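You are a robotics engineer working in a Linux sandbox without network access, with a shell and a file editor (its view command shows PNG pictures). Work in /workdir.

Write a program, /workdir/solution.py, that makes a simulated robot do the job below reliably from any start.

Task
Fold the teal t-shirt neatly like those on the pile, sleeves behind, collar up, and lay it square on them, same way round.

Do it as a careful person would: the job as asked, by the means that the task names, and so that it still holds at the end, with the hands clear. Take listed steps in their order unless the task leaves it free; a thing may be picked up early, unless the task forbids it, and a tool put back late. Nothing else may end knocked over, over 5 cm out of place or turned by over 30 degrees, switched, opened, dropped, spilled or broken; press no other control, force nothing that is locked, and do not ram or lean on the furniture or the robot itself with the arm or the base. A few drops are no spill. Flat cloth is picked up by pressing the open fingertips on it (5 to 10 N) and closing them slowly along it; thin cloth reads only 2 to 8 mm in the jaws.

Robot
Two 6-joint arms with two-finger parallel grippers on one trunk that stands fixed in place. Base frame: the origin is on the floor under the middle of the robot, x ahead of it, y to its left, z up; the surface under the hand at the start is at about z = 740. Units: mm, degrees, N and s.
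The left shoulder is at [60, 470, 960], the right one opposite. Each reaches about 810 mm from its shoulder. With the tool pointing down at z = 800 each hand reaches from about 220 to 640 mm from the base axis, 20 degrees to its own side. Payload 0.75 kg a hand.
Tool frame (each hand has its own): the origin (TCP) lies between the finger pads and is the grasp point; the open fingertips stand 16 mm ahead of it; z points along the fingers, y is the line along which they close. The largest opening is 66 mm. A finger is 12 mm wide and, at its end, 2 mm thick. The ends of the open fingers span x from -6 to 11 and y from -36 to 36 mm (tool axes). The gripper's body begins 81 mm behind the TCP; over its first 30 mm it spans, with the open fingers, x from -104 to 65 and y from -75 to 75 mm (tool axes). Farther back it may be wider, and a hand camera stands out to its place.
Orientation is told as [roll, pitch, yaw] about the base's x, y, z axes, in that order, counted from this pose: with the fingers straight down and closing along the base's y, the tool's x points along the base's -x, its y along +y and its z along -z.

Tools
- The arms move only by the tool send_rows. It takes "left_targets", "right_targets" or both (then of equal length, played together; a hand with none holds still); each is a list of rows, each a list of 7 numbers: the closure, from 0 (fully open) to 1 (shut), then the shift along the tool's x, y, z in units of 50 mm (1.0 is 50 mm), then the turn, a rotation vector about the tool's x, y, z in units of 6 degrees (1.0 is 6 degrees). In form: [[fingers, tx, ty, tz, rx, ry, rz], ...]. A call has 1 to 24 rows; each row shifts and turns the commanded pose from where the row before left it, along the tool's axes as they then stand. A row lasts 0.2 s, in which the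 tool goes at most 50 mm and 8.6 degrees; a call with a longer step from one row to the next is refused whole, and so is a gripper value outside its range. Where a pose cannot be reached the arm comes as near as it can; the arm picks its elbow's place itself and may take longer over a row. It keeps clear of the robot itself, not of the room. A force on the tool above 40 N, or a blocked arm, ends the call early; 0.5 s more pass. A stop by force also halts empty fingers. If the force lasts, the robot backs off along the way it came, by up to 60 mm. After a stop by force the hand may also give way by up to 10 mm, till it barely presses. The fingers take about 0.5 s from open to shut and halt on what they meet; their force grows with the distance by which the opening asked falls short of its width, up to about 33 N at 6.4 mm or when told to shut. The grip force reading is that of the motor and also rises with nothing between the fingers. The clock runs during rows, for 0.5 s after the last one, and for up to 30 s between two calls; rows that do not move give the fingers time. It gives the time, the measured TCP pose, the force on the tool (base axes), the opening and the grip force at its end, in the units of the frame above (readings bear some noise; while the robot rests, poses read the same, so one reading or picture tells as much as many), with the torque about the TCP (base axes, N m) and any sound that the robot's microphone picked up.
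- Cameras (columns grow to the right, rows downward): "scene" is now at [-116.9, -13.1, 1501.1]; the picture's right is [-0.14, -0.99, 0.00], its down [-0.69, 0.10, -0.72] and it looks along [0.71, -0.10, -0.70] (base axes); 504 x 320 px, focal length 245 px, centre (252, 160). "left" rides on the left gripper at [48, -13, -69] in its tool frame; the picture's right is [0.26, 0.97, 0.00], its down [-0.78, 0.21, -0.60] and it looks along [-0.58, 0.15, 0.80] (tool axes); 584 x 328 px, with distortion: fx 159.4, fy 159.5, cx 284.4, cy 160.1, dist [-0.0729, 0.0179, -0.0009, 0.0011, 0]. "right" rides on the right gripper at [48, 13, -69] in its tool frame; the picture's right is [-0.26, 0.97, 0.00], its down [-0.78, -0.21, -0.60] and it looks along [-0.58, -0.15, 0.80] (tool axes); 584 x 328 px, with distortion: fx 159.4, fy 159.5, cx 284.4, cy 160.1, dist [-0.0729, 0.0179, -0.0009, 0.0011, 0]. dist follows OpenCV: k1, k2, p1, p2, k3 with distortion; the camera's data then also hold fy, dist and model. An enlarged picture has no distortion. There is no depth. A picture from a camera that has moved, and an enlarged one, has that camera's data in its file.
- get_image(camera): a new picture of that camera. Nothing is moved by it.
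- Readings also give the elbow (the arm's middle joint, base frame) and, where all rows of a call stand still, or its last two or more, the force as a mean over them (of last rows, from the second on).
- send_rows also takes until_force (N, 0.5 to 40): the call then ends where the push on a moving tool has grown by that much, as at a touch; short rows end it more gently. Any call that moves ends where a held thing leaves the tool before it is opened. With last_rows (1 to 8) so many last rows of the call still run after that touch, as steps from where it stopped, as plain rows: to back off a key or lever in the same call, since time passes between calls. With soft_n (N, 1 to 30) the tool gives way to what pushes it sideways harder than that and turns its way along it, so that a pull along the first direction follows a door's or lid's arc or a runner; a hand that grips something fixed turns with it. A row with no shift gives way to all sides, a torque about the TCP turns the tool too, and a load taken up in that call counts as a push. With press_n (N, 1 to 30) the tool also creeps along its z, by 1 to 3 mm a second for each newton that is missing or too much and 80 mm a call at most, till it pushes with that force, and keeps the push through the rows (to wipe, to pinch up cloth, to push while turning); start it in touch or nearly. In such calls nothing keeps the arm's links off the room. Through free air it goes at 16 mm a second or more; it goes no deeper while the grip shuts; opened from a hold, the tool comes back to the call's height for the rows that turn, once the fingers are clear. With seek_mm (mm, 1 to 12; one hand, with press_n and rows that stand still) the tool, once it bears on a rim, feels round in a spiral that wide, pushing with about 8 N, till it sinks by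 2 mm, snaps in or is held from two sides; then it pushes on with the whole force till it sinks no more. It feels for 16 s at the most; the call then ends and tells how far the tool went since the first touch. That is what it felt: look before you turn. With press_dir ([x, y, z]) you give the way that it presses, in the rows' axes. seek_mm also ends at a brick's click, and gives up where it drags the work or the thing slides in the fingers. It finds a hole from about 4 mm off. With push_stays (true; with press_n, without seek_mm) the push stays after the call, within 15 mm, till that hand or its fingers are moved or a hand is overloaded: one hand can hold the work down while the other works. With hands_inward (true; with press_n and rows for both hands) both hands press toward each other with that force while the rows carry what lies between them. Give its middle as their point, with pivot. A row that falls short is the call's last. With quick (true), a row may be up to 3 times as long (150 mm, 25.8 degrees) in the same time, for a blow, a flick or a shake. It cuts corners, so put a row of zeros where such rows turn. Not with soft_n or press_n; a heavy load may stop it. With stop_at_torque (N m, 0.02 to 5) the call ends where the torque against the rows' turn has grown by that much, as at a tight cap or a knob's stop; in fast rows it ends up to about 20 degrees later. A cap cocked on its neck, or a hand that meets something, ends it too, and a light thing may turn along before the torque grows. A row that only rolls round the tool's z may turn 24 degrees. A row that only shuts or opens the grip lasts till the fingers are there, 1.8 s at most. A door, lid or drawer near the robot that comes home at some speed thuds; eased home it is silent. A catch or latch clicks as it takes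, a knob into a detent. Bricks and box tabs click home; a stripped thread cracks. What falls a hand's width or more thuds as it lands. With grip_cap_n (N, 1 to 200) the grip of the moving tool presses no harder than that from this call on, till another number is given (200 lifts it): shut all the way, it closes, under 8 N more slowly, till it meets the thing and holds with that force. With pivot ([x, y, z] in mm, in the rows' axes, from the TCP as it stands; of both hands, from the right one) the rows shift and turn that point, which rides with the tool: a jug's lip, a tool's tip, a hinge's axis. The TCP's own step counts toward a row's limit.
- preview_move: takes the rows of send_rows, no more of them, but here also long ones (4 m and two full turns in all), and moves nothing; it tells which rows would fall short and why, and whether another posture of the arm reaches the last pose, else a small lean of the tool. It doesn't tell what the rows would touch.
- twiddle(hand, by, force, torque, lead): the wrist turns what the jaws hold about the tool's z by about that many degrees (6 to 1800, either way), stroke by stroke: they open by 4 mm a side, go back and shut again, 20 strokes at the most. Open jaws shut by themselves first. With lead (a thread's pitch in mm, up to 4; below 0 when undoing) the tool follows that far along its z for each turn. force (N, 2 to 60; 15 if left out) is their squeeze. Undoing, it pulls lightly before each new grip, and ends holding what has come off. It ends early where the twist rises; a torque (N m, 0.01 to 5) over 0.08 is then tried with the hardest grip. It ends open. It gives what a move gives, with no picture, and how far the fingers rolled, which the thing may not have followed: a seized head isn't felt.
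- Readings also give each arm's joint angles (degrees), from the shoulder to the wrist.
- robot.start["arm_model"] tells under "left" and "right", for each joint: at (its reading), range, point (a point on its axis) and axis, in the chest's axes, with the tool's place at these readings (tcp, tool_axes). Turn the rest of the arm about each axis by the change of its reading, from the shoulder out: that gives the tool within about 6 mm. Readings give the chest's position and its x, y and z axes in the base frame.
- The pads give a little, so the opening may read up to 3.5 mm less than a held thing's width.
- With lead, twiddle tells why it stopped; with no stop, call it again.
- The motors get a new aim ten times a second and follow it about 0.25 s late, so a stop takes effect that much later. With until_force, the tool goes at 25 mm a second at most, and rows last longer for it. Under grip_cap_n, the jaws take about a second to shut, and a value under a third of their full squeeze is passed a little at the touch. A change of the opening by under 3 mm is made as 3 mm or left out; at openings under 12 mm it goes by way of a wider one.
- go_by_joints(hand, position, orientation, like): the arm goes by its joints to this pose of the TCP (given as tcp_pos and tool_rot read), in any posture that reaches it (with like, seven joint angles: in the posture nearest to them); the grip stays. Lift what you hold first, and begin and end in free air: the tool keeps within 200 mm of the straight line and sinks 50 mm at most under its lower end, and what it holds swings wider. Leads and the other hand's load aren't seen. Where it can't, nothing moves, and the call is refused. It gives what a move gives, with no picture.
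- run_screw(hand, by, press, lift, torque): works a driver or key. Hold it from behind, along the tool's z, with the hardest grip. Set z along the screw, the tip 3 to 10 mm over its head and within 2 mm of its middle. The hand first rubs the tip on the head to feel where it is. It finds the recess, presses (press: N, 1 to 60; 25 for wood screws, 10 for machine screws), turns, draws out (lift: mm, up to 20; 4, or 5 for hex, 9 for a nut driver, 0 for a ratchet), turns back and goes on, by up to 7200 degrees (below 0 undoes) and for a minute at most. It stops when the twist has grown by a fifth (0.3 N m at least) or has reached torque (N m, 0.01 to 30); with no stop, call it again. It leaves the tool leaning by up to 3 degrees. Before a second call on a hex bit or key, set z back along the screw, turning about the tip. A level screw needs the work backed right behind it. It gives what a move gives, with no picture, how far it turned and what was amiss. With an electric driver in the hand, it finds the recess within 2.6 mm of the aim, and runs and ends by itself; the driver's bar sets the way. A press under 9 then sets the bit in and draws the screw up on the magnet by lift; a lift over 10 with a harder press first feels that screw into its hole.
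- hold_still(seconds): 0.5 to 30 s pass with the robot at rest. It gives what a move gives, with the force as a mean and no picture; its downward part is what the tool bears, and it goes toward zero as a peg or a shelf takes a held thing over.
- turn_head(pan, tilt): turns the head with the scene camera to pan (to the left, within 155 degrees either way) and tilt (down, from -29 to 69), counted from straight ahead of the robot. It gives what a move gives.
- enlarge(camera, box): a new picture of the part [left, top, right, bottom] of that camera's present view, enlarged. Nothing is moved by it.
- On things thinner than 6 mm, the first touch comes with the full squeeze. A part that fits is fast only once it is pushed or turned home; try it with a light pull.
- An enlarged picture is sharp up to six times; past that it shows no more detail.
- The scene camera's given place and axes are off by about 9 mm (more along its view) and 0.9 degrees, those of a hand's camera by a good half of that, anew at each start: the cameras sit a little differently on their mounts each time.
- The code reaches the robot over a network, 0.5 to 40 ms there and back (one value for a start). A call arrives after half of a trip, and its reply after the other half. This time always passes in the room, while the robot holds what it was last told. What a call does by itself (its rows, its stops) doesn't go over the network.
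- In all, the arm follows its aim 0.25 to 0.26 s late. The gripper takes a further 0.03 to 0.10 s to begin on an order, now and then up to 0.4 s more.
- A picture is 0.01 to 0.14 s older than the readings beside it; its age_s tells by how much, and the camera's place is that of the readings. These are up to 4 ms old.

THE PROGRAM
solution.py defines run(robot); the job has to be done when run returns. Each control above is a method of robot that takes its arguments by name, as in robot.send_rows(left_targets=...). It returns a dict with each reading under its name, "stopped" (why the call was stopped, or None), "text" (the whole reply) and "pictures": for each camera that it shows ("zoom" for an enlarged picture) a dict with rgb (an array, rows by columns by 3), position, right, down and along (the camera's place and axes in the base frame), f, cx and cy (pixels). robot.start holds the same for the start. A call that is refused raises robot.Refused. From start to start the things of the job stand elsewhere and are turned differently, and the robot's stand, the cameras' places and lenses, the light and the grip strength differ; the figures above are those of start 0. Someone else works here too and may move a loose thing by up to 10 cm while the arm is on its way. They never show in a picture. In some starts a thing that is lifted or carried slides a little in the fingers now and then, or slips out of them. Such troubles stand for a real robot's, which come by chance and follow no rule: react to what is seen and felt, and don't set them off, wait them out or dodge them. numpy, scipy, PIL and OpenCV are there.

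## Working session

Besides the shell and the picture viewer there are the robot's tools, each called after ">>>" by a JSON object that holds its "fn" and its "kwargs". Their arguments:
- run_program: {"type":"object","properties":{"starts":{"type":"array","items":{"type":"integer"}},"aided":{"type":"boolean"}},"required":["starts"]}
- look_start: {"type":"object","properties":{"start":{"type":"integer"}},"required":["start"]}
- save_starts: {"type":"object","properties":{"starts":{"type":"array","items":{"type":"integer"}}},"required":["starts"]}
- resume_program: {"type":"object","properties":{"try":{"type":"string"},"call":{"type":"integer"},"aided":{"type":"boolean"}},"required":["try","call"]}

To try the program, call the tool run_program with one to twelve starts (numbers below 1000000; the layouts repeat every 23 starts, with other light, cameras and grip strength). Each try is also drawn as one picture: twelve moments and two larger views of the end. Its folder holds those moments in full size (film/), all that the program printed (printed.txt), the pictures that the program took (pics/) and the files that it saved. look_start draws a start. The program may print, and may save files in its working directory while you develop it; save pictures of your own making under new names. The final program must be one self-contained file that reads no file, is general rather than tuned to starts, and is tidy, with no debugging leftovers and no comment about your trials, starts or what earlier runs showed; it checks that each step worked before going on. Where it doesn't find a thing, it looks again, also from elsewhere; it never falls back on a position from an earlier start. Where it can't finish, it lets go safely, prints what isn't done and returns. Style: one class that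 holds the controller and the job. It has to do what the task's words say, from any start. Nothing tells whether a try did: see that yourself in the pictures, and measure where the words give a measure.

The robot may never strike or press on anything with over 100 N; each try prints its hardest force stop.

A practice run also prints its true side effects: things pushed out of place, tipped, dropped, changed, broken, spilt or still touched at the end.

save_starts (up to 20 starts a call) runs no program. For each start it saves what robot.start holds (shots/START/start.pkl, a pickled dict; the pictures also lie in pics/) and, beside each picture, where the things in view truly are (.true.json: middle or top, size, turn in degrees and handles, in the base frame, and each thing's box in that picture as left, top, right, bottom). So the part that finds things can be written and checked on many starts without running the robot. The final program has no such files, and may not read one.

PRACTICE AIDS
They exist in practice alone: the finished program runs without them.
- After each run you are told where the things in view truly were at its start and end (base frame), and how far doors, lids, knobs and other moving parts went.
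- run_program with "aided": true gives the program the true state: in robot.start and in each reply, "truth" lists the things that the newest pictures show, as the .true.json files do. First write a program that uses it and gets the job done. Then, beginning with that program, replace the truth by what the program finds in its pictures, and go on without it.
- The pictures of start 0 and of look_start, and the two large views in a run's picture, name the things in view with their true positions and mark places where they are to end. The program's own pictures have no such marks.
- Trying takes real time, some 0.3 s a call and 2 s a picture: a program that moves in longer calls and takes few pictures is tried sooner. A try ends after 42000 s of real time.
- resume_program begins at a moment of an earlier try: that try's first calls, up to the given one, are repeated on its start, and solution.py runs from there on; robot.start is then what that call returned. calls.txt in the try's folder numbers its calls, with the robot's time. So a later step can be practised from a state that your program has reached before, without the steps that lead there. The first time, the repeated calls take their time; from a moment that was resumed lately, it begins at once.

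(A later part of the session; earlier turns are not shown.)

```bash
cd /workdir && wc -l dev/src/*.py && cat dev/build.sh && cat dev/src/a_head.py dev/src/b_move.py dev/src/c_see.py
```

```text
  126 dev/src/a_head.py
   57 dev/src/b_move.py
  150 dev/src/c_see.py
   85 dev/src/d_pile.py
   71 dev/src/e_shirt.py
  101 dev/src/f_hold.py
  174 dev/src/g_job.py
    4 dev/src/t_x.py
  768 total
cd /workdir; cat dev/src/[a-r]_*.py > solution.py; python3 -m py_compile solution.py && wc -l solution.py
"""Folds the teal t-shirt and lays it on the pile of folded shirts.

Lengths are in mm and angles in degrees, in the base frame. A hand's place is that of its
fingertips. Left and right of the shirt are as seen with its front up and its collar far.
"""
import itertools
from types import SimpleNamespace
import time  #DEV

import cv2
import numpy as np
from scipy.ndimage import map_coordinates
from scipy.optimize import least_squares
from scipy.spatial.transform import Rotation

HANDS = ('left', 'right')
SIDE = {'left': 1., 'right': -1.}
SHOULDER = {'left': np.array([60., 470., 960.]), 'right': np.array([60., -470., 960.])}
PARK = {'left': np.array([300., 640., 1034.]), 'right': np.array([300., -640., 1034.])}
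DOWN = np.diag([-1., 1., -1.])      # tool axes with the fingers straight down
TIP = 16.                           # from the TCP to the fingertips
WRIST = 216.                        # from the wrist to the fingertips
ARM = 606.                          # from the shoulder to the wrist, stretched out
JAWS = 66.
GRIPPER = np.array(list(itertools.product((-104., 65.), (-75., 75.), (-97., -130.))))    # its body, from the fingertips
TABLE = 740.
NEAREST = 232.                      # fingertips stay this far ahead, clear of the robot's deck
MAP_ORIGIN = np.array([140., -620.])    # views from above: row = x, column = y, 1 mm a pixel
MAP_SHAPE = (760, 1240)
PILE_HEIGHT = 42.
PILE_SIZE = np.array([215., 178.])
PILE_GYRATION = 105.
BODY = 156.                         # half the width of the shirt's body
FOLD = 92.                          # from the shirt's centre line to each side fold
HEM = -293.                         # along the shirt, from the middle of its print
CREASE = -76.
COLLAR = 133.
SHOULDER_LINE = ((0, 40, 52, 132, 160), (COLLAR - 13, COLLAR - 8, COLLAR, COLLAR - 33, COLLAR - 42))


def run(robot):
    ShirtFolder(robot).run()


class ShirtFolder:
    def __init__(self, robot):
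        self.robot = robot
        self.reply = robot.start
        self.aim = {h: self.measured(h) for h in HANDS}
        self.opening = {h: JAWS for h in HANDS}
        self.yaw = {}
        self.misses = 0
        self.mount = np.zeros(6)
        self.white = np.ones(3)
        self.table = np.ones(MAP_SHAPE, bool)
        self.near = NEAREST
        self.lane = 120.
        self.clear = -100.
        self.t0 = time.time(); self.truth = []; self.shots = 0  #DEV

    def log(self, *a):  #DEV
        a = [np.round(v, 1).tolist() if isinstance(v, (np.ndarray, np.floating, float)) else v for v in a]  #DEV
        with open('log.txt', 'a') as f: print(f"[{self.reply['time_s']:.0f}s {time.time() - self.t0:.0f}r]", *a, file=f)  #DEV

    def say(self, tag):  #DEV
        self.log(tag, *[f"| {h[0]} {np.round(self.measured(h)[0]).astype(int).tolist()} err {np.round(self.measured(h)[0] - self.aim[h][0]).astype(int).tolist()} F {np.round(self.reply[h + '_contact_force']).astype(int).tolist()} w {self.reply[h + '_grip_width']} g {self.reply[h + '_gripper_force']:.0f}" for h in HANDS])  #DEV

    def true(self, name):  #DEV
        return next(({k: np.array(v).tolist() for k, v in t.items() if k in ('centre', 'yaw', 'own_corners', 'neck', 'lies_open', 'top_z', 'corners')} for t in self.truth if name in t['name']), None)  #DEV

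    def sketch(self, tag, view, points=(), lines=()):  #DEV
        im = np.clip(view * 215, 0, 255).astype(np.uint8)[:, :, ::-1].copy()  #DEV
        px = lambda p: tuple(int(v) for v in (np.asarray(p)[:2] - MAP_ORIGIN)[::-1])  #DEV
        for l in lines: cv2.polylines(im, [np.array([px(p) for p in l])], True, (0, 255, 255), 1)  #DEV
        for p in points: cv2.circle(im, px(p), 5, (0, 0, 255), -1)  #DEV
        self.shots += 1; cv2.imwrite(f'v{self.shots:02d}_{tag}.jpg', im[::-1, ::-1])  #DEV

    # ---------------------------------------------------------------- geometry

    @staticmethod
    def way(azimuth):
        return np.array([np.cos(np.radians(azimuth)), np.sin(np.radians(azimuth))])

    @staticmethod
    def azimuth(vector):
        return float(np.degrees(np.arctan2(vector[1], vector[0])))

    @staticmethod
    def wrap(angle, period=360.):
        return (angle + period / 2) % period - period / 2

    def frame(self, azimuth):
        """Rows: the given direction and the one to its left."""
        return np.array([self.way(azimuth), self.way(azimuth + 90)])

    def tilt(self, toward, angle):
        """The turn that makes fingers which point down point toward an azimuth."""
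        return Rotation.from_rotvec(np.array([*self.way(toward - 90), 0]) * np.radians(angle)).as_matrix()

    def tool(self, yaw, lean=0.):
        """Tool axes for jaws that close level and across the azimuth yaw."""
        return self.tilt(yaw, lean) @ Rotation.from_euler('z', yaw, degrees=True).as_matrix() @ DOWN

    @staticmethod
    def strain(hand, place, fingers):
        """How far the arm is past its limits with the fingers pointing these ways; below 0 it is at ease."""
        wrist = place - WRIST * fingers - SHOULDER[hand]
        level, length = np.linalg.norm(wrist[..., :2], axis=-1), np.linalg.norm(wrist, axis=-1)
        rise, elbow = np.degrees([np.arctan2(wrist[..., 2], level), np.arccos(np.minimum(1, length / ARM))])
        dip = np.degrees(np.arctan2(-fingers[..., 2], (fingers[..., :2] * wrist[..., :2]).sum(-1) / level))
        bend = dip + rise - elbow
        return np.max([length - ARM + 18, 4 * (12.5 - rise - elbow), 2 * (14 - bend), 2 * (bend - 120)], 0)

    def gap(self, poses):
        """The room between the two grippers' bodies."""
        left, right = (place + GRIPPER @ axes.T for place, axes in (poses[h] for h in HANDS))
        ways = self.way(np.arange(0, 360, 5))
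        return ((left[:, :2] @ ways).min(0) - (right[:, :2] @ ways).max(0)).max()

    def pose(self, hand, place, axes):
        """The asked pose, with the tool tilted from or toward the shoulder as far as the arm needs."""
        place, angles = np.array(place, float), np.arange(-45, 88)
        tilts = self.tilt(self.azimuth(place - SHOULDER[hand]), angles[:, None]) @ axes
        strain = np.maximum(self.strain(hand, place, tilts[..., 2]), 1000 * (tilts[:, 2, 2] + .05))
        return place, tilts[np.argmin(100 * strain.clip(0) + np.abs(angles))]

    # ---------------------------------------------------------------- moving

    def measured(self, hand):
        axes = Rotation.from_euler('xyz', self.reply[hand + '_tool_rot'], degrees=True).as_matrix() @ DOWN
        return np.array(self.reply[hand + '_tcp_pos']) + TIP * axes[:, 2], axes

    def move(self, *legs, step=48., rows=1, opening=None, **options):
        """Goes through the legs, each a dict of hand: pose. False if the robot stopped early."""
        hands = [h for h in HANDS if any(h in leg for leg in legs)]
        at = {h: (self.aim[h][0] - TIP * self.aim[h][1][:, 2], self.aim[h][1]) for h in hands}
        table = {h: [] for h in hands}
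        for h in hands:
            self.opening[h] = self.opening[h] if opening is None else opening
        for leg in legs:
            self.aim.update(leg)
            shift = {h: self.aim[h][0] - TIP * self.aim[h][1][:, 2] - at[h][0] for h in hands}
            turn = {h: Rotation.from_matrix(at[h][1].T @ self.aim[h][1]).as_rotvec() for h in hands}
            count = int(np.ceil(max(rows, *(np.linalg.norm(v) / step for v in shift.values()),
                                    *(np.degrees(np.linalg.norm(v)) / 8.4 / max(1, step / 50) for v in turn.values()))))
            for h, _ in itertools.product(hands, range(count)):
                place, axes = at[h]
                table[h].append([1 - self.opening[h] / JAWS, *(axes.T @ shift[h] / count / 50).tolist(),
                                 *(np.degrees(turn[h]) / count / 6).tolist()])
                at[h] = place + shift[h] / count, axes @ Rotation.from_rotvec(turn[h] / count).as_matrix()
        for first in range(0, len(table[hands[0]]), 24):
            self.reply = self.robot.send_rows(**{h + '_targets': table[h][first:first + 24] for h in hands}, **options)
            if self.reply['stopped'] or 'out of reach' in self.reply['text']:
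                self.log('STOP', (self.reply['stopped'] or '')[:110], [l[:150] for l in self.reply['text'].split('\n') if 'out of reach' in l])  #DEV
                self.aim.update({h: self.measured(h) for h in hands})
                return False
        return True

    def shifted(self, hands, by):
        return {h: (self.aim[h][0] + by, self.aim[h][1]) for h in hands}

    def park(self, hands=HANDS):
        """Lifts the hands and takes them out of the camera's way."""
        raised = {h: (np.array([*self.aim[h][0][:2], max(self.aim[h][0][2], TABLE + 150)]), self.aim[h][1]) for h in hands}
        self.move(raised, {h: (PARK[h], DOWN) for h in hands})
        for h in hands:
            self.reply = self.robot.go_by_joints(hand=h, position=(PARK[h] + [0, 0, TIP]).tolist(), orientation=[0, 0, 0])
            self.aim[h] = PARK[h], DOWN

    def touch_down(self, goals, opening, force):
        """Sets the fingertips down at the goals, hand: (place, axes), and presses."""
        poses = {h: self.pose(h, *goal) for h, goal in goals.items()}
        self.move({h: self.pose(h, place + [0, 0, 130], axes) for h, (place, axes) in poses.items()},
                  {h: (place + [0, 0, 40], axes) for h, (place, axes) in poses.items()}, opening=opening)
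        lag = {h: np.clip(self.aim[h][0] - self.measured(h)[0], -12, 12) * [1, 1, 0] for h in goals}
        self.move({h: (place + lag[h] + [0, 0, 4], axes) for h, (place, axes) in poses.items()}, rows=2)
        self.say('near')  #DEV
        self.move(self.shifted(goals, [0, 0, -2.5]), rows=3, press_n=force)
        for h in goals:
            place, axes = self.aim[h]
            self.aim[h] = place + axes[:, 2] * (self.measured(h)[0][2] - 2 - place[2]) / axes[2, 2], axes
        self.say('pressed')  #DEV

    # ---------------------------------------------------------------- seeing

    def camera(self, picture, mount=None):
        """The 3 x 4 matrix of a picture, corrected for how the camera sits on its mount."""
        mount = self.mount if mount is None else mount
        axes = np.array([picture[k] for k in ('right', 'down', 'along')], float)
        place = np.array(picture['position']) + mount[3:] @ axes
        axes = Rotation.from_rotvec(np.radians(mount[:3])).as_matrix() @ axes
        lens = np.array([[picture['f'], 0, picture['cx'] - .5], [0, picture['f'], picture['cy'] - .5], [0, 0, 1]])
        return lens @ np.c_[axes, -axes @ place]

    def pixels(self, picture, points, mount=None):
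        matrix = self.camera(picture, mount)
        seen = np.asarray(points, float) @ matrix[:, :3].T + matrix[:, 3]
        return seen[..., :2] / seen[..., 2:]

    def turn_head(self, pan=0., tilt=50.):
        self.reply = self.robot.turn_head(pan=pan, tilt=tilt)
        self.overview = self.robot.get_image(camera='scene')['pictures']['scene']

    def photograph(self, low, high, z=TABLE):
        """An enlarged picture of the level rectangle between two corners."""
        spots = self.pixels(self.overview, [(x, y, z) for x in (low[0], high[0]) for y in (low[1], high[1])])
        size = self.overview['rgb'].shape[1::-1]
        box = [*np.clip(spots.min(0), 0, size), *np.clip(spots.max(0) + 1, 0, size)]
        reply = self.robot.enlarge(camera='scene', box=[int(v) for v in box])
        self.truth = reply.get('truth', [])  #DEV
        return reply['pictures']['zoom']

    def from_above(self, picture, z):
        """The picture laid onto the plane at height z, with the table's white as 1."""
        plane = np.array([[0, 1, MAP_ORIGIN[0]], [1, 0, MAP_ORIGIN[1]], [0, 0, z], [0, 0, 1]])
        view = cv2.warpPerspective(picture['rgb'], self.camera(picture) @ plane, MAP_SHAPE[::-1],
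                                   flags=cv2.INTER_LINEAR | cv2.WARP_INVERSE_MAP)
        return (cv2.GaussianBlur(view, (0, 0), 1) / self.white).astype(np.float32)

    @staticmethod
    def disc(radius):
        return cv2.getStructuringElement(cv2.MORPH_ELLIPSE, (2 * radius + 1,) * 2)

    def blob(self, mask):
        """The largest patch of a mask, with its holes filled."""
        mask = cv2.morphologyEx(mask.astype(np.uint8), cv2.MORPH_OPEN, self.disc(2))
        mask = cv2.morphologyEx(mask, cv2.MORPH_CLOSE, self.disc(3))
        outlines = cv2.findContours(mask, cv2.RETR_EXTERNAL, cv2.CHAIN_APPROX_NONE)[0]
        return cv2.drawContours(np.zeros_like(mask), sorted(outlines, key=cv2.contourArea)[-1:], -1, 1, -1) > 0

    @staticmethod
    def points(mask):
        return np.argwhere(mask) + MAP_ORIGIN

    @staticmethod
    def holds(mask, points):
        """Whether the mask is set at each of the points."""
        index = np.clip(np.round(np.asarray(points) - MAP_ORIGIN).astype(int), 0, np.subtract(MAP_SHAPE, 1))
        return mask[index[..., 0], index[..., 1]]

    @staticmethod
    def teal(view):
        red, green, blue = np.moveaxis(view, -1, 0)
        return (red < .8 * green) & (blue > .92 * green) & (blue < 1.4 * green + .02) & (green > .025)

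    @staticmethod
    def colourfulness(view):
        return 1 - view.min(-1) / (view.max(-1) + 1e-3)

    def survey_table(self):
        """Takes the table's colour and outline; returns where it is bare."""
        self.white = np.ones(3)
        view = self.from_above(self.overview, TABLE)
        self.white = np.median(view[160:620, 170:1070].reshape(-1, 3), 0)
        view = cv2.GaussianBlur(view / self.white, (0, 0), 3)
        bare = (self.colourfulness(view) < .1) & (view[..., 1] > .55)
        bare[:int(NEAREST - MAP_ORIGIN[0]) - 10] = False
        bare = cv2.morphologyEx(bare.astype(np.uint8), cv2.MORPH_OPEN, self.disc(15)) > 0
        left, top, width, height = cv2.boundingRect(self.blob(bare).astype(np.uint8))
        self.near = max(NEAREST, top + MAP_ORIGIN[0] + 8)
        self.table = np.zeros(MAP_SHAPE, bool)
        self.table[top * (self.near > NEAREST + 15):top + height, left:left + width] = True
        self.log('table', top + MAP_ORIGIN[0], top + height + MAP_ORIGIN[0], left + MAP_ORIGIN[1], left + width + MAP_ORIGIN[1], self.white)  #DEV
        return bare & self.table

    def sight_fingertip(self, hand):
        """Where the shut fingertips are and where a picture shows them, if it does."""
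        place, axes = self.measured(hand)
        picture = self.photograph(place[:2] - 70, place[:2] + 70, place[2])
        expected, behind = self.pixels(picture, [place, place - 40 * axes[:, 2]])
        scale = np.linalg.norm(expected - behind)
        image = cv2.GaussianBlur(picture['rgb'], (0, 0), 1) / self.white
        dark = (image[..., 1] < .68 * np.percentile(image[..., 1], 75)) & (self.colourfulness(image) < .25)
        finger = np.argwhere(self.blob(dark))[:, ::-1]
        finger = finger[np.linalg.norm(finger - expected, axis=1) < 1.6 * scale]
        if len(finger) < 200:
            return None
        ahead = finger @ (expected - behind) / scale
        seen = finger[ahead > ahead.max() - 3].mean(0)
        return (picture, place, seen, scale / 40) if np.linalg.norm(seen - expected) < 1.3 * scale else None

    def calibrate(self):
        """Finds how the head camera sits on its mount from the sight of the fingertips."""
        room = cv2.distanceTransform(self.survey_table().astype(np.uint8), cv2.DIST_L2, 5)
        eye, z = np.array(self.overview['position']), TABLE + 95
        spots = {h: [] for h in HANDS}
        for h, wish in itertools.product(HANDS, ((290, 300), (520, 330), (500, 90))):
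            grid = np.array([(x, SIDE[h] * y) for x in range(280, 560, 20) for y in range(60, 420, 20)], float)
            backdrop = eye[:2] + (grid - eye[:2]) * (eye[2] - TABLE) / (eye[2] - z)
            cost = np.linalg.norm(grid * [1, SIDE[h]] - wish, axis=1) + 20 * np.maximum(0, 60 - self.holds(room, backdrop))
            spots[h].append([*grid[np.argmin(cost)], z])
        sights = []
        for pair in zip(*spots.values()):
            self.move({h: self.pose(h, spot, self.tool(-90 * SIDE[h], 25)) for h, spot in zip(HANDS, pair)}, opening=0)
            sights += filter(None, map(self.sight_fingertip, HANDS))

        def misfit(mount):
            errors = [(self.pixels(picture, place, mount) - seen) / scale / 3 for picture, place, seen, scale in sights]
            return np.concatenate([*errors, mount[:3] / .7, mount[3:] / 6])

        self.mount = least_squares(misfit, np.zeros(6), loss='soft_l1').x
        self.log('mount', self.mount, 'res', misfit(self.mount)[:-6] * 3)  #DEV
        import pickle; pickle.dump(sights, open('sights.pkl', 'wb'))  #DEV
        self.park()

    def find_pile(self, around=None):
        """Middle of the pile's top shirt and the azimuth of its collar, or None."""
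        if around is None:
            self.turn_head()
        z = TABLE + PILE_HEIGHT - 9
        picture = self.overview if around is None else self.photograph(around - 190, around + 190)
        view = self.from_above(picture, z)
        pile = self.blob((self.colourfulness(view) > .35) & ~self.teal(view) & (view.max(-1) > .2) & self.table)
        if pile.sum() < 20000:
            return None
        if around is None:
            return self.find_pile(self.points(pile).mean(0))
        tint = view / (view.sum(-1, keepdims=True) + 1e-3)
        alike = np.linalg.norm(tint - np.median(tint[pile], 0), axis=-1) < .12
        top = self.blob(alike & pile)
        middle, azimuth, size = self.rectangle(self.points(top))
        printed = self.points(top & ~alike)
        if len(printed) and (printed.mean(0) - middle) @ self.way(azimuth) > 0:
            azimuth = self.wrap(azimuth + 180)
        self.log('pile', middle, azimuth, size, self.true('red'), self.true('blue'))  #DEV
        self.sketch('pile', view, [middle], [middle + np.array([[1, 1], [1, -1], [-1, -1], [-1, 1]]) * size / 2 @ self.frame(azimuth)])  #DEV
        return middle, azimuth

    def rectangle(self, points):
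        """Middle, azimuth of the longer side, and (length, width) of the rectangle around points."""
        middle, size, azimuth = cv2.minAreaRect(points.astype(np.float32))
        return np.array(middle), azimuth + 90 * (size[1] > size[0]), np.array(sorted(size)[::-1])
```

```bash
cd /workdir && cat dev/src/d_pile.py dev/src/e_shirt.py
```

```text
    # ---------------------------------------------------------------- the pile

    def plan_push(self, pile, cost, usable):
        """The arc, pushed from one of the pile's sides, that lowers the cost most."""
        middle, azimuth = pile
        best = cost(middle[None], np.array([azimuth]))[0] - 4, None
        lengths = np.arange(10., 280., 5.)
        for quarter, drift, bend in itertools.product(range(4), np.linspace(-.45, .45, 13), np.linspace(-.24, .24, 17)):
            depth, half = PILE_SIZE[::-1] / 2 if quarter % 2 else PILE_SIZE / 2
            offset = -(PILE_GYRATION ** 2 * np.radians(bend) + depth * drift)
            if abs(offset) > half - 40:
                continue
            heading = azimuth + 90 * quarter + bend * lengths
            ahead, left = self.way(heading).T, self.way(heading + 90).T
            middles = middle + np.cumsum(ahead + drift * left, 0) * 5 + 5 * (ahead[0] + drift * left[0])
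            contacts = middles - depth * ahead + np.clip(offset, 55 - half, half - 55) * left
            allowed = np.logical_and.accumulate(usable(contacts, heading) & usable(contacts[:1] - 50 * ahead[:1], heading[:1]))
            costs = np.where(allowed, cost(middles, azimuth + bend * lengths) + 8 * abs(drift) + 20 * abs(bend) + 6 * (quarter == 2), np.inf)
            last = int(np.argmin(costs))
            if costs[last] < best[0]:
                best = costs[last], (contacts[:last + 1], heading[:last + 1])
        return best[1]

    def push(self, contacts, headings):
        """Pushes low on the pile's side with the right hand's spread fingertips."""
        hand, halfway = 'right', len(contacts) // 2
        off = self.wrap(headings[halfway] - self.azimuth(contacts[halfway] - SHOULDER[hand][:2]))
        tools = [self.tool(heading, 22) if abs(off) <= 90 else self.tool(heading + 180, -26) for heading in headings]
        self.touch_down({hand: ([*(contacts[0] - 50 * self.way(headings[0])), TABLE], tools[0])}, JAWS, 2)
        z = self.aim[hand][0][2] + 10
        legs = [{hand: self.pose(hand, [*(place - 6 * self.way(heading)), z], axes)}
                for place, heading, axes in list(zip(contacts, headings, tools))[::-4][::-1]]
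        self.move(self.shifted([hand], [0, 0, 10]), *legs, step=25)
        self.say('pushed')  #DEV
        self.move(self.shifted([hand], [*(-35 * self.way(headings[-1])), 15]))
        self.park([hand])

    def move_pile(self, pile, cost, enough, find, shirt=None):
        """Pushes the pile, keeping off the shirt, until its cost is low enough; returns where it then lies."""
        def usable(places, headings):
            room = places[:, 0] - 60 * np.cos(np.radians(headings)).clip(0) > NEAREST + 10
            reach = np.linalg.norm(places - SHOULDER['right'][:2], axis=1)
            free = True if shirt is None else self.beyond(shirt, places) > 45
            return room & free & (reach < 640) & (reach > 190) & self.holds(self.table, places)

        for _ in range(6):
            arc = None if pile is None or enough(pile) else self.plan_push(pile, cost, usable)
            if arc is None:
                break
            self.log('push', arc[0][0], arc[0][-1], arc[1][0], arc[1][-1])  #DEV
            self.push(*arc)
            pile = find()
        return pile

    def out_of_reach(self, middles, azimuths):
        """By how much a pile lies too far off for folding a shirt onto it with both hands."""
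        def at(along, across):
            return middles + along * self.way(azimuths).T + across * self.way(azimuths + 90).T

        return np.max([np.linalg.norm(at(-95, -121) - SHOULDER['left'][:2], axis=-1) - 792,
                       np.linalg.norm(at(70, 80) - SHOULDER['right'][:2], axis=-1) - 700,
                       self.near - at(-95, 80)[..., 0], 3 * (np.abs(self.wrap(azimuths + 25)) - 35)], 0)

    def displacement(self, middles, azimuths, home):
        return np.hypot(np.linalg.norm(middles - home[0], axis=-1), 1.6 * self.wrap(azimuths - home[1]))

    def fetch_pile(self, pile, shirt):
        """Pushes the pile up beside the shirt, where both hands reach all of it."""
        rim = np.array([(along, across) for along in (-1, -.5, 0, .5, 1) for across in (-1, 1)]) * PILE_SIZE / 2

        def cost(middles, azimuths):
            rims = middles + rim[:, :1, None] * self.way(azimuths).T + rim[:, 1:, None] * self.way(azimuths + 90).T
            room = self.beyond(shirt, rims.reshape(-1, 2)).reshape(len(rim), -1).min(0)
            return (np.maximum(0, self.out_of_reach(middles, azimuths) + 25) + 2 * np.maximum(0, 25 - room)
                    + .1 * self.displacement(middles, azimuths, self.home))

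        return self.move_pile(pile, cost, lambda pile: self.out_of_reach(*pile) < 0, self.find_pile, shirt)

    def return_pile(self, find):
        """Pushes the pile back to where it lay. True if it is there."""
        def back(pile):
            return pile is not None and self.displacement(*pile, self.home) < 24

        return back(self.move_pile(find(), lambda *pile: self.displacement(*pile, self.home), back, find))

    # ---------------------------------------------------------------- seeing the shirt

    def look(self, z=TABLE + 4):
        """The shirt from above: its mask, distance from its outline, and print. None if unseen."""
        low, high = np.array([190., -560.]), np.array([820., 560.])
        picture = self.robot.get_image(camera='scene')['pictures']['scene']
        for closer in (True, False):
            view = self.from_above(picture, z)
            teal = self.teal(view) & self.table
            mask = self.blob(teal)
            if mask.sum() < 6000:
                return None
            points = self.points(mask)
            if closer:
                picture = self.photograph(points.min(0) - 25, points.max(0) + 25, z)
        inside = cv2.distanceTransform(mask.astype(np.uint8), cv2.DIST_L2, 5)
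        outside = cv2.distanceTransform((~mask).astype(np.uint8), cv2.DIST_L2, 5)
        printed = (view[..., 0] > 1.9 * np.median(view[..., 0][mask])) & (view[..., 0] > .75 * view[..., 1]) & (inside > 6)
        shirt = SimpleNamespace(view=view, mask=mask, points=points, distance=outside - inside, printed=self.points(printed))
        self.shots += 1; import pickle; pickle.dump((picture, self.mount, self.white, self.true('teal'), z), open(f'look{self.shots:02d}.pkl', 'wb'))  #DEV
        self.log('look', self.shots, 'area', len(points), 'print', len(shirt.printed), self.true('teal'))  #DEV
        return shirt

    @staticmethod
    def beyond(shirt, places):
        """How far outside the shirt's outline each place is; negative inside."""
        return map_coordinates(shirt.distance, (np.atleast_2d(places) - MAP_ORIGIN).T, order=1, mode='nearest')

    def edge(self, shirt, start, azimuth):
        """Where a line from a place on the shirt leaves it."""
        line = start + np.arange(500)[:, None] * self.way(azimuth)
        return line[np.argmax(self.beyond(shirt, line) > 0)]

    def fit(self, shirt, end):
        """Lays the outline of a smooth shirt, whose lower edge lies about at end, over the seen one."""
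        across = np.linspace(-135, 135, 11)
        top = np.c_[np.interp(np.abs(.9 * across), *SHOULDER_LINE), .9 * across]

        def gaps(pose):
            sides = [(along, side) for side in (BODY, -BODY) for along in np.arange(end + 15, max(end + 30, -75), 30)]
            marks = np.vstack([top, np.c_[np.full(11, pose[3]), across], sides])
            found = self.beyond(shirt, pose[:2] + marks @ self.frame(pose[2]))
            if end > HEM:       # the hem may show beyond the shoulders
                found[:11] -= found[:11].clip(top[:, 0] - COLLAR, 0)
            return found

        def misfit(pose):
            astray = (shirt.printed.mean(0) - pose[:2]) / 1.5 if len(shirt.printed) > 300 else np.zeros(2)
            return np.r_[gaps(pose), astray, (pose[3] - end) / 10]

        guesses = [[*(shirt.points.mean(0) - (COLLAR + end) / 2 * self.way(azimuth)), azimuth, end] for azimuth in range(-180, 180, 30)]
        best = min((least_squares(misfit, guess, loss='soft_l1', f_scale=6, x_scale=[1, 1, .3, 1], max_nfev=25) for guess in guesses),
                   key=lambda result: result.cost).x
        errors = np.abs(gaps(best))
        self.log('fit', best, 'mean', errors.mean(), *[np.round(v).astype(int).tolist() for v in np.split(gaps(best), [11, 22])])  #DEV
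        return SimpleNamespace(origin=best[:2], azimuth=self.wrap(best[2]), end=best[3], worst=errors.max(), mean=errors.mean())

    def tips(self, shirt):
        """The corners and flaps that stick out of the shirt: rows of x, y and how far they do."""
        radius = min(55, -.75 * shirt.distance.min())
        proud = (cv2.distanceTransform((shirt.distance > -radius).astype(np.uint8), cv2.DIST_L2, 5) - radius) * shirt.mask
        count, labels = cv2.connectedComponents((proud > 4).astype(np.uint8))
        patches = [labels == label for label in range(1, count)]
        return np.array([[*np.average(self.points(patch), 0, proud[patch] ** 2), proud[patch].max()] for patch in patches]).reshape(-1, 3)

    def inset(self, shirt, place, depth):
        """The nearest place that lies at least this deep inside the outline."""
        deep = self.points(shirt.distance <= max(-depth, shirt.distance.min() + 3))
        deep = deep[deep[:, 0] >= min(self.near + 6, deep[:, 0].max())]
        return deep[np.argmin(np.linalg.norm(deep - place, axis=1))]
```

```bash
cd /workdir && cat dev/src/f_hold.py
```

```text
    # ---------------------------------------------------------------- holding cloth

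    def stances(self, hand, place, ridge=0., weight=0.):
        """The tool axes with which a hand can pinch at a place, each with a cost for leaning and missing the ridge."""
        outward = self.azimuth(place - SHOULDER[hand])
        found = []
        for off, lean in itertools.product(np.arange(-90, 90, 7.5), range(0, 43, 3)):
            axes = self.tool(outward + self.wrap(ridge + off - outward, 180), lean)
            if self.strain(hand, place - [0, 0, 8], axes[:, 2]) <= -2:
                found.append((lean ** 2 / 30 + weight * abs(off), axes))
        return found

    def stand(self, places, ridge, weight):
        """The best poses for pinching at places, hand: (x, y, z), that keep the grippers apart; or None."""
        choices = itertools.product(*(self.stances(h, place, ridge, weight) for h, place in places.items()))
        for choice in sorted(choices, key=lambda choice: sum(cost for cost, _ in choice)):
            poses = {h: (place, axes) for (h, place), (_, axes) in zip(places.items(), choice)}
            if len(poses) == 1 or self.gap(poses) > 22:
                return poses
        return None

    def holding(self):
        return [h for h in HANDS if self.opening[h] == 0 and self.reply[h + '_grip_width'] > 1.1]

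    def pinch(self, poses, opening=46., force=5, **options):
        """Presses the open fingertips on the cloth and shuts them. False, with the hands parked, if they miss it."""
        self.log('pinch', *[np.r_[p[:2], self.azimuth(a[:, 1]) - 90, np.degrees(np.arccos(-a[2, 2]))] for p, a in poses.values()])  #DEV
        self.touch_down(poses, opening, force)
        for _ in range(3):
            if self.move(self.shifted(poses, [0, 0, -1]), opening=0, press_n=force, **options):
                break
        self.say('pinched')  #DEV
        self.move(self.shifted(poses, [0, 0, 4]), rows=3)
        self.say('eased')  #DEV
        self.yaw = {h: self.azimuth(axes[:, 1]) - 90 - self.bar()[3] for h, (_, axes) in poses.items()}
        if len(self.holding()) == len(poses):
            return True
        self.release()
        return False

    def release(self):
        for _ in range(3):
            if self.move(self.shifted(HANDS, [0, 0, 2]), rows=3, opening=28):
                break
        self.move({h: (place - 50 * axes[:, 2] + [0, 0, 25], axes) for h, (place, axes) in self.aim.items()})
        self.park()

    def bar(self):
        """The line between the hands: x, y, z of its middle, its azimuth and half its length."""
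        left, right = (self.aim[h][0] for h in HANDS)
        return np.array([*(left + right) / 2, self.azimuth(left - right), np.linalg.norm((left - right)[:2]) / 2])

    def carry(self, *stops, step=46., **options):
        """Takes the bar through stops, each a dict of what changes. True if both hands still hold."""
        sag = {h: np.clip(self.aim[h][0][2] - self.measured(h)[0][2], 0, 30) for h in HANDS}
        now, legs = self.bar() - [0, 0, np.mean(list(sag.values())), 0, 0], []
        for stop in stops:
            change = np.array([stop.get(name, value) for name, value in zip(('x', 'y', 'z', 'azimuth', 'half'), now)]) - now
            change[3] = self.wrap(change[3])
            way = np.linalg.norm(change[:3]) + abs(np.radians(change[3])) * now[4] + abs(change[4])
            count = int(np.ceil(max(way / step, abs(change[3]) / 7, 1)))
            for x, y, z, azimuth, half in now + np.outer(np.arange(1, count + 1) / count, change):
                for lean in range(0, 46, 3):
                    poses = {h: self.pose(h, [*([x, y] + SIDE[h] * half * self.way(azimuth)), z + sag[h]],
                                          self.tilt(azimuth, -SIDE[h] * lean) @ self.tool(azimuth + self.yaw[h])) for h in HANDS}
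                    if self.gap(poses) > 26:
                        break
                legs.append(poses)
            now = now + change
        done = self.move(*legs, step=49.5, **options)
        self.say('carried')  #DEV
        return done and len(self.holding()) == 2

    def stretch(self, least, most):
        """Draws the hands apart until the cloth between them is taut, which it hardly is below least."""
        for attempt in range(4):
            before, azimuth = dict(self.aim), self.bar()[3]
            self.carry({'half': most}, step=15, until_force=7)
            outward = np.append(self.way(azimuth), 0)
            gains = [(self.aim[h][0] - before[h][0]) @ outward for h in HANDS]
            self.aim = {h: (before[h][0] + gain * outward, self.aim[h][1]) for h, gain in zip(HANDS, gains)}
            self.log('taut', self.bar()[4])  #DEV
            if len(self.holding()) < 2 or self.bar()[4] > least or attempt and gains[0] - gains[1] < 12:
                break
        return len(self.holding()) == 2

    def set_down(self):
        """Lays down whatever is still held, drawing it out along the table, and lets go."""
        holding = self.holding()
        if len(holding) == 2:
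            self.carry({'z': TABLE + 400}, {'x': 280, 'y': self.lane, 'azimuth': 90}, {'x': 520, 'z': TABLE + 14})
        elif holding:
            hand, other = holding[0], HANDS[holding[0] == 'left']
            axes = self.tool(self.azimuth(self.aim[hand][1][:, 1]) - 90)
            self.move(self.shifted([other], [0, 90 * SIDE[other], 60]), opening=28)
            self.park([other])
            path = [[*self.aim[hand][0][:2], TABLE + 440], *np.linspace([250, self.lane, TABLE + 440], [560, self.lane - 40, TABLE + 25], 13)]
            for place in path:
                self.move({hand: self.pose(hand, place, axes)})
        self.release()
```

```bash
cd /workdir && cat dev/src/g_job.py
```

```text
    # ---------------------------------------------------------------- the job

    def corners(self, shirt, end):
        """The left and the right tip at the near (-1) or far (1) end of the shirt, or the two farthest apart (0)."""
        tips = self.tips(shirt)
        tips = tips[tips[:, 2] > 8]
        heap = len(shirt.points) < 50000
        if len(tips) < 2 or end and not heap:
            tips = np.c_[shirt.points[::7], np.zeros(len(shirt.points[::7]))]
        if end:
            return [tips[np.argmax(SIDE[h] * tips[:, 1] + end * (.35 if heap else 1) * tips[:, 0] + 2 * tips[:, 2].clip(0, 25)), :2] for h in HANDS]
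        tips = tips[::len(tips) // 300 + 1]
        apart = np.linalg.norm(tips[:, None, :2] - tips[:, :2], axis=-1) + tips[:, 2] + tips[:, 2:]
        return sorted(tips[list(np.unravel_index(np.argmax(apart), apart.shape)), :2], key=lambda tip: -tip[1] - .2 * tip[0])

    def pull(self, shirt, places):
        """Pulls the one of two places that is worse to get at toward where its hand reaches well."""
        needy = max(HANDS, key=lambda h: np.linalg.norm(places[h] - SHOULDER[h]))
        goal = np.array([400, self.lane + (160 if needy == 'left' else -90)])
        for place in np.linspace(places[needy][:2], goal, 12):
            place = np.append(self.inset(shirt, place, 16), TABLE)
            hand = min(HANDS, key=lambda h: np.linalg.norm(place - SHOULDER[h]))
            poses = self.stand({hand: place}, 0, 0)
            if poses:
                by = goal - place[:2]
                by *= min(1, 130 / np.linalg.norm(by))
                if self.pinch(poses):
                    self.move(*[{hand: self.pose(hand, place + [*share * by, height], poses[hand][1])}
                                for share, height in ((.2, 30), (.5, 35), (.8, 30), (1, 14))], step=30)
                    self.release()
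                return

    def hang(self, shirt, tips, span, z=TABLE):
        """Hangs the shirt up by its left and right tip and stretches it; span is the least and most half width."""
        places = {h: np.append(self.inset(shirt, tip, 17 + self.misses % 3 * 5), z) for h, tip in zip(HANDS, tips)}
        poses = self.stand(places, self.azimuth(places['left'] - places['right']) - 90, .3 * (len(shirt.points) > 50000))
        if poses is None:
            self.pull(shirt, places)
            return False
        if not self.pinch(poses):
            self.misses += 1
            return False
        raised = {'x': 380, 'y': self.lane, 'z': TABLE + 440, 'azimuth': 90, 'half': self.bar()[4] + 4}
        if self.carry({'x': 400, 'z': z + 220}, raised) and self.stretch(*span):
            return True
        self.set_down()
        return False

    def let_go(self, laid):
        self.release() if laid else self.set_down()
        return laid

    def lay_out(self, away):
        """Draws the hanging shirt out over the table, away from the robot or toward it."""
        half = self.bar()[4] - 3
        drop = float(np.interp(half, [160, 215], [395, 285]))
        y = max(self.lane, self.clear + half + 25)
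        if away:
            first, last = 200, min(300 + drop, 60 + np.sqrt(705 ** 2 - (y - half + 470) ** 2))
        else:
            first, last = min(700, 60 + np.sqrt(750 ** 2 - (y - half + 470) ** 2)), self.near + 32
        ahead = np.sign(last - first)
        return self.let_go(self.carry({'x': first, 'y': y, 'z': TABLE + drop + 35, 'half': half})
                           and self.carry({'z': TABLE + drop + 5}, {'x': last - 35 * ahead, 'z': TABLE + 30}, {'x': last, 'z': TABLE + 10}))

    def change_hands(self):
        """Sets the held edge down crosswise and takes it up again with each hand at the other's place."""
        y = max(-40, self.clear + 25)
        laid = self.carry({'x': 400, 'y': 190, 'z': TABLE + 400, 'azimuth': 0, 'half': self.bar()[4] - 3},
                          {'y': y + 30, 'z': TABLE + 35}, {'y': y, 'z': TABLE + 10})
        tips = [self.aim[h][0][:2] for h in HANDS[::-1]]
        return self.let_go(laid) and self.hang(self.look(), tips, (130, 156))

    def spread(self):
        """Shakes the shirt out until it lies smooth, with its front up and its collar far; None if it won't."""
        end = None
        for _ in range(12):
            shirt = self.look()
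            flat = self.fit(shirt, HEM)
            front_up = len(shirt.printed) > 2500
            if flat.mean < 9 and flat.end < HEM + 55:
                if front_up and abs(flat.azimuth) < 20 and flat.mean < 5.5 and flat.worst < 22 and flat.end < HEM + 18:
                    return shirt, flat
                hem = flat.origin + np.array([[flat.end, BODY], [flat.end, -BODY]])[::1 if front_up else -1] @ self.frame(flat.azimuth)
                crossed = hem[0, 1] < hem[1, 1]
                if self.hang(shirt, hem[::-1] if crossed else hem, (130, 156)) and (not crossed or self.change_hands()):
                    self.lay_out(away=False)
                end = None
            elif end is None:
                if self.hang(shirt, self.corners(shirt, -(len(shirt.points) < 50000)), (210, 260)) and self.lay_out(away=True):
                    end = -1
            elif self.hang(shirt, self.corners(shirt, end), (130, 260)):
                self.lay_out(away=False)
                end = None
        return None

    def fold_across(self, shirt, flat):
        """Hangs the shirt from its middle and lays it down with the hem half under and the collar to the right."""
        ahead, left = self.frame(flat.azimuth)
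        middle = flat.origin + CREASE * ahead
        places = {h: np.append(self.edge(shirt, middle - 30 * ahead, flat.azimuth + 90 * SIDE[h]) + 30 * ahead - 18 * SIDE[h] * left, TABLE) for h in HANDS}
        poses = self.stand(places, flat.azimuth + 90, 1)
        if not (poses and self.pinch(poses)):
            return False
        return self.let_go(self.carry({'z': TABLE + 120}, {'x': 420, 'y': 50, 'z': TABLE + 290, 'azimuth': 70})
                           and self.stretch(138, 160)
                           and self.carry({'x': 418, 'y': -110, 'azimuth': 0, 'z': TABLE + 275, 'half': self.bar()[4] - 3})
                           and self.carry({'z': TABLE + 215}, {'y': -20, 'z': TABLE + 172}, {'y': 150, 'z': TABLE + 40}, {'y': 195, 'z': TABLE + 12}, step=35))

    def fold_onto_pile(self, shirt, halved, pile):
        """Hangs the halved shirt from its left fold line and lays it on the pile, both sides under."""
        ahead, left = self.frame(halved.azimuth)
        line = halved.origin + FOLD * left
        places = {'left': self.edge(shirt, line, halved.azimuth + 180) + 16 * ahead, 'right': line + (COLLAR - 46) * ahead}
        poses = self.stand({h: np.append(place, TABLE) for h, place in places.items()}, halved.azimuth, 1.5)
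        opening, force, options = self.variant
        if not (poses and self.pinch(poses, opening, force, **options)):
            return False
        middle, azimuth = pile
        along = (np.mean(list(places.values()), 0) - halved.origin) @ ahead - (COLLAR + halved.end) / 2 + 3

        def over(across, height):
            return dict(zip('xy', middle + np.array([along, across]) @ self.frame(azimuth)),
                        z=TABLE + PILE_HEIGHT + height, azimuth=azimuth + 180)

        laid = self.carry({'x': 460, 'z': TABLE + 150}, {'x': 420, 'y': 90, 'z': TABLE + 375, 'half': self.bar()[4] + 7})
        self.truth = self.snap((170, 70, 300, 200)).get('truth', []); self.log('hanging', self.true('teal'))  #DEV
        laid = (laid and self.carry(over(70, 330))
                and self.carry(over(50, 310), over(-52, 226), step=25)
                and self.carry(over(-121, 166), step=25)
                and self.carry(over(-66, 138), over(15, 62), step=25)
                and self.carry(over(32, 46), over(77, 22), step=25))
        return self.let_go(laid)

    def snap(self, box=(220, 90, 380, 218)):  #DEV
        return self.robot.enlarge(camera='scene', box=list(box))  #DEV

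    def packet(self, azimuth):
        """Middle, azimuth and size of the folded shirt on the pile, whose collar points about this way."""
        shirt = self.look(TABLE + PILE_HEIGHT + 18)
        middle, seen, size = self.rectangle(shirt.points)
        self.log('packet', middle, seen, size, 'fill', len(shirt.points) / size.prod(), self.true('red'), self.true('blue'))  #DEV
        return middle, azimuth + self.wrap(seen - azimuth, 90)

    def run(self):
        k = int(self.robot.start['left_tcp_pos'][0] * 10) % 4
        self.variant = [(46, 5, {}), (62, 8, {}), (46, 8, {'grip_cap_n': 30}), (62, 5, {'grip_cap_n': 30})][k]; self.log('variant', self.variant)
        self.park(); self.turn_head(); self.calibrate()
        pile = self.home = self.find_pile()
        self.clear = pile[0][1] + np.abs(self.frame(pile[1])[:, 1]) @ PILE_SIZE / 2 + 15
        self.lane = max(60, self.clear + 170)
        self.log('clear', self.clear, 'lane', self.lane)
        found = self.spread()
        if not found or not self.fold_across(*found): return self.look()
        self.finish()

    def finish(self):
        shirt = self.look(TABLE + 6); halved = self.fit(shirt, CREASE)
        if halved.mean > 12: return
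        pile = self.home = self.find_pile()
        pile = self.fetch_pile(pile, shirt)
        self.log('reach', self.out_of_reach(*pile))
        shirt = self.look(TABLE + 6); halved = self.fit(shirt, CREASE)
        if not self.fold_onto_pile(shirt, halved, pile):
            shirt = self.look(TABLE + 6); halved = self.fit(shirt, CREASE)
            if halved.mean > 8 or not self.fold_onto_pile(shirt, halved, pile): return self.look()
        seen = self.packet(pile[1])
        offset, turn = self.frame(seen[1]) @ (pile[0] - seen[0]), pile[1] - seen[1]
        self.log('offset', pile[0], pile[1], offset, turn)
        expected = iter([pile[1]])
        def find():
            middle, azimuth = self.packet(next(expected, self.home[1]))
            return middle + offset @ self.frame(azimuth), azimuth + turn
        self.log('back', self.return_pile(find))
```

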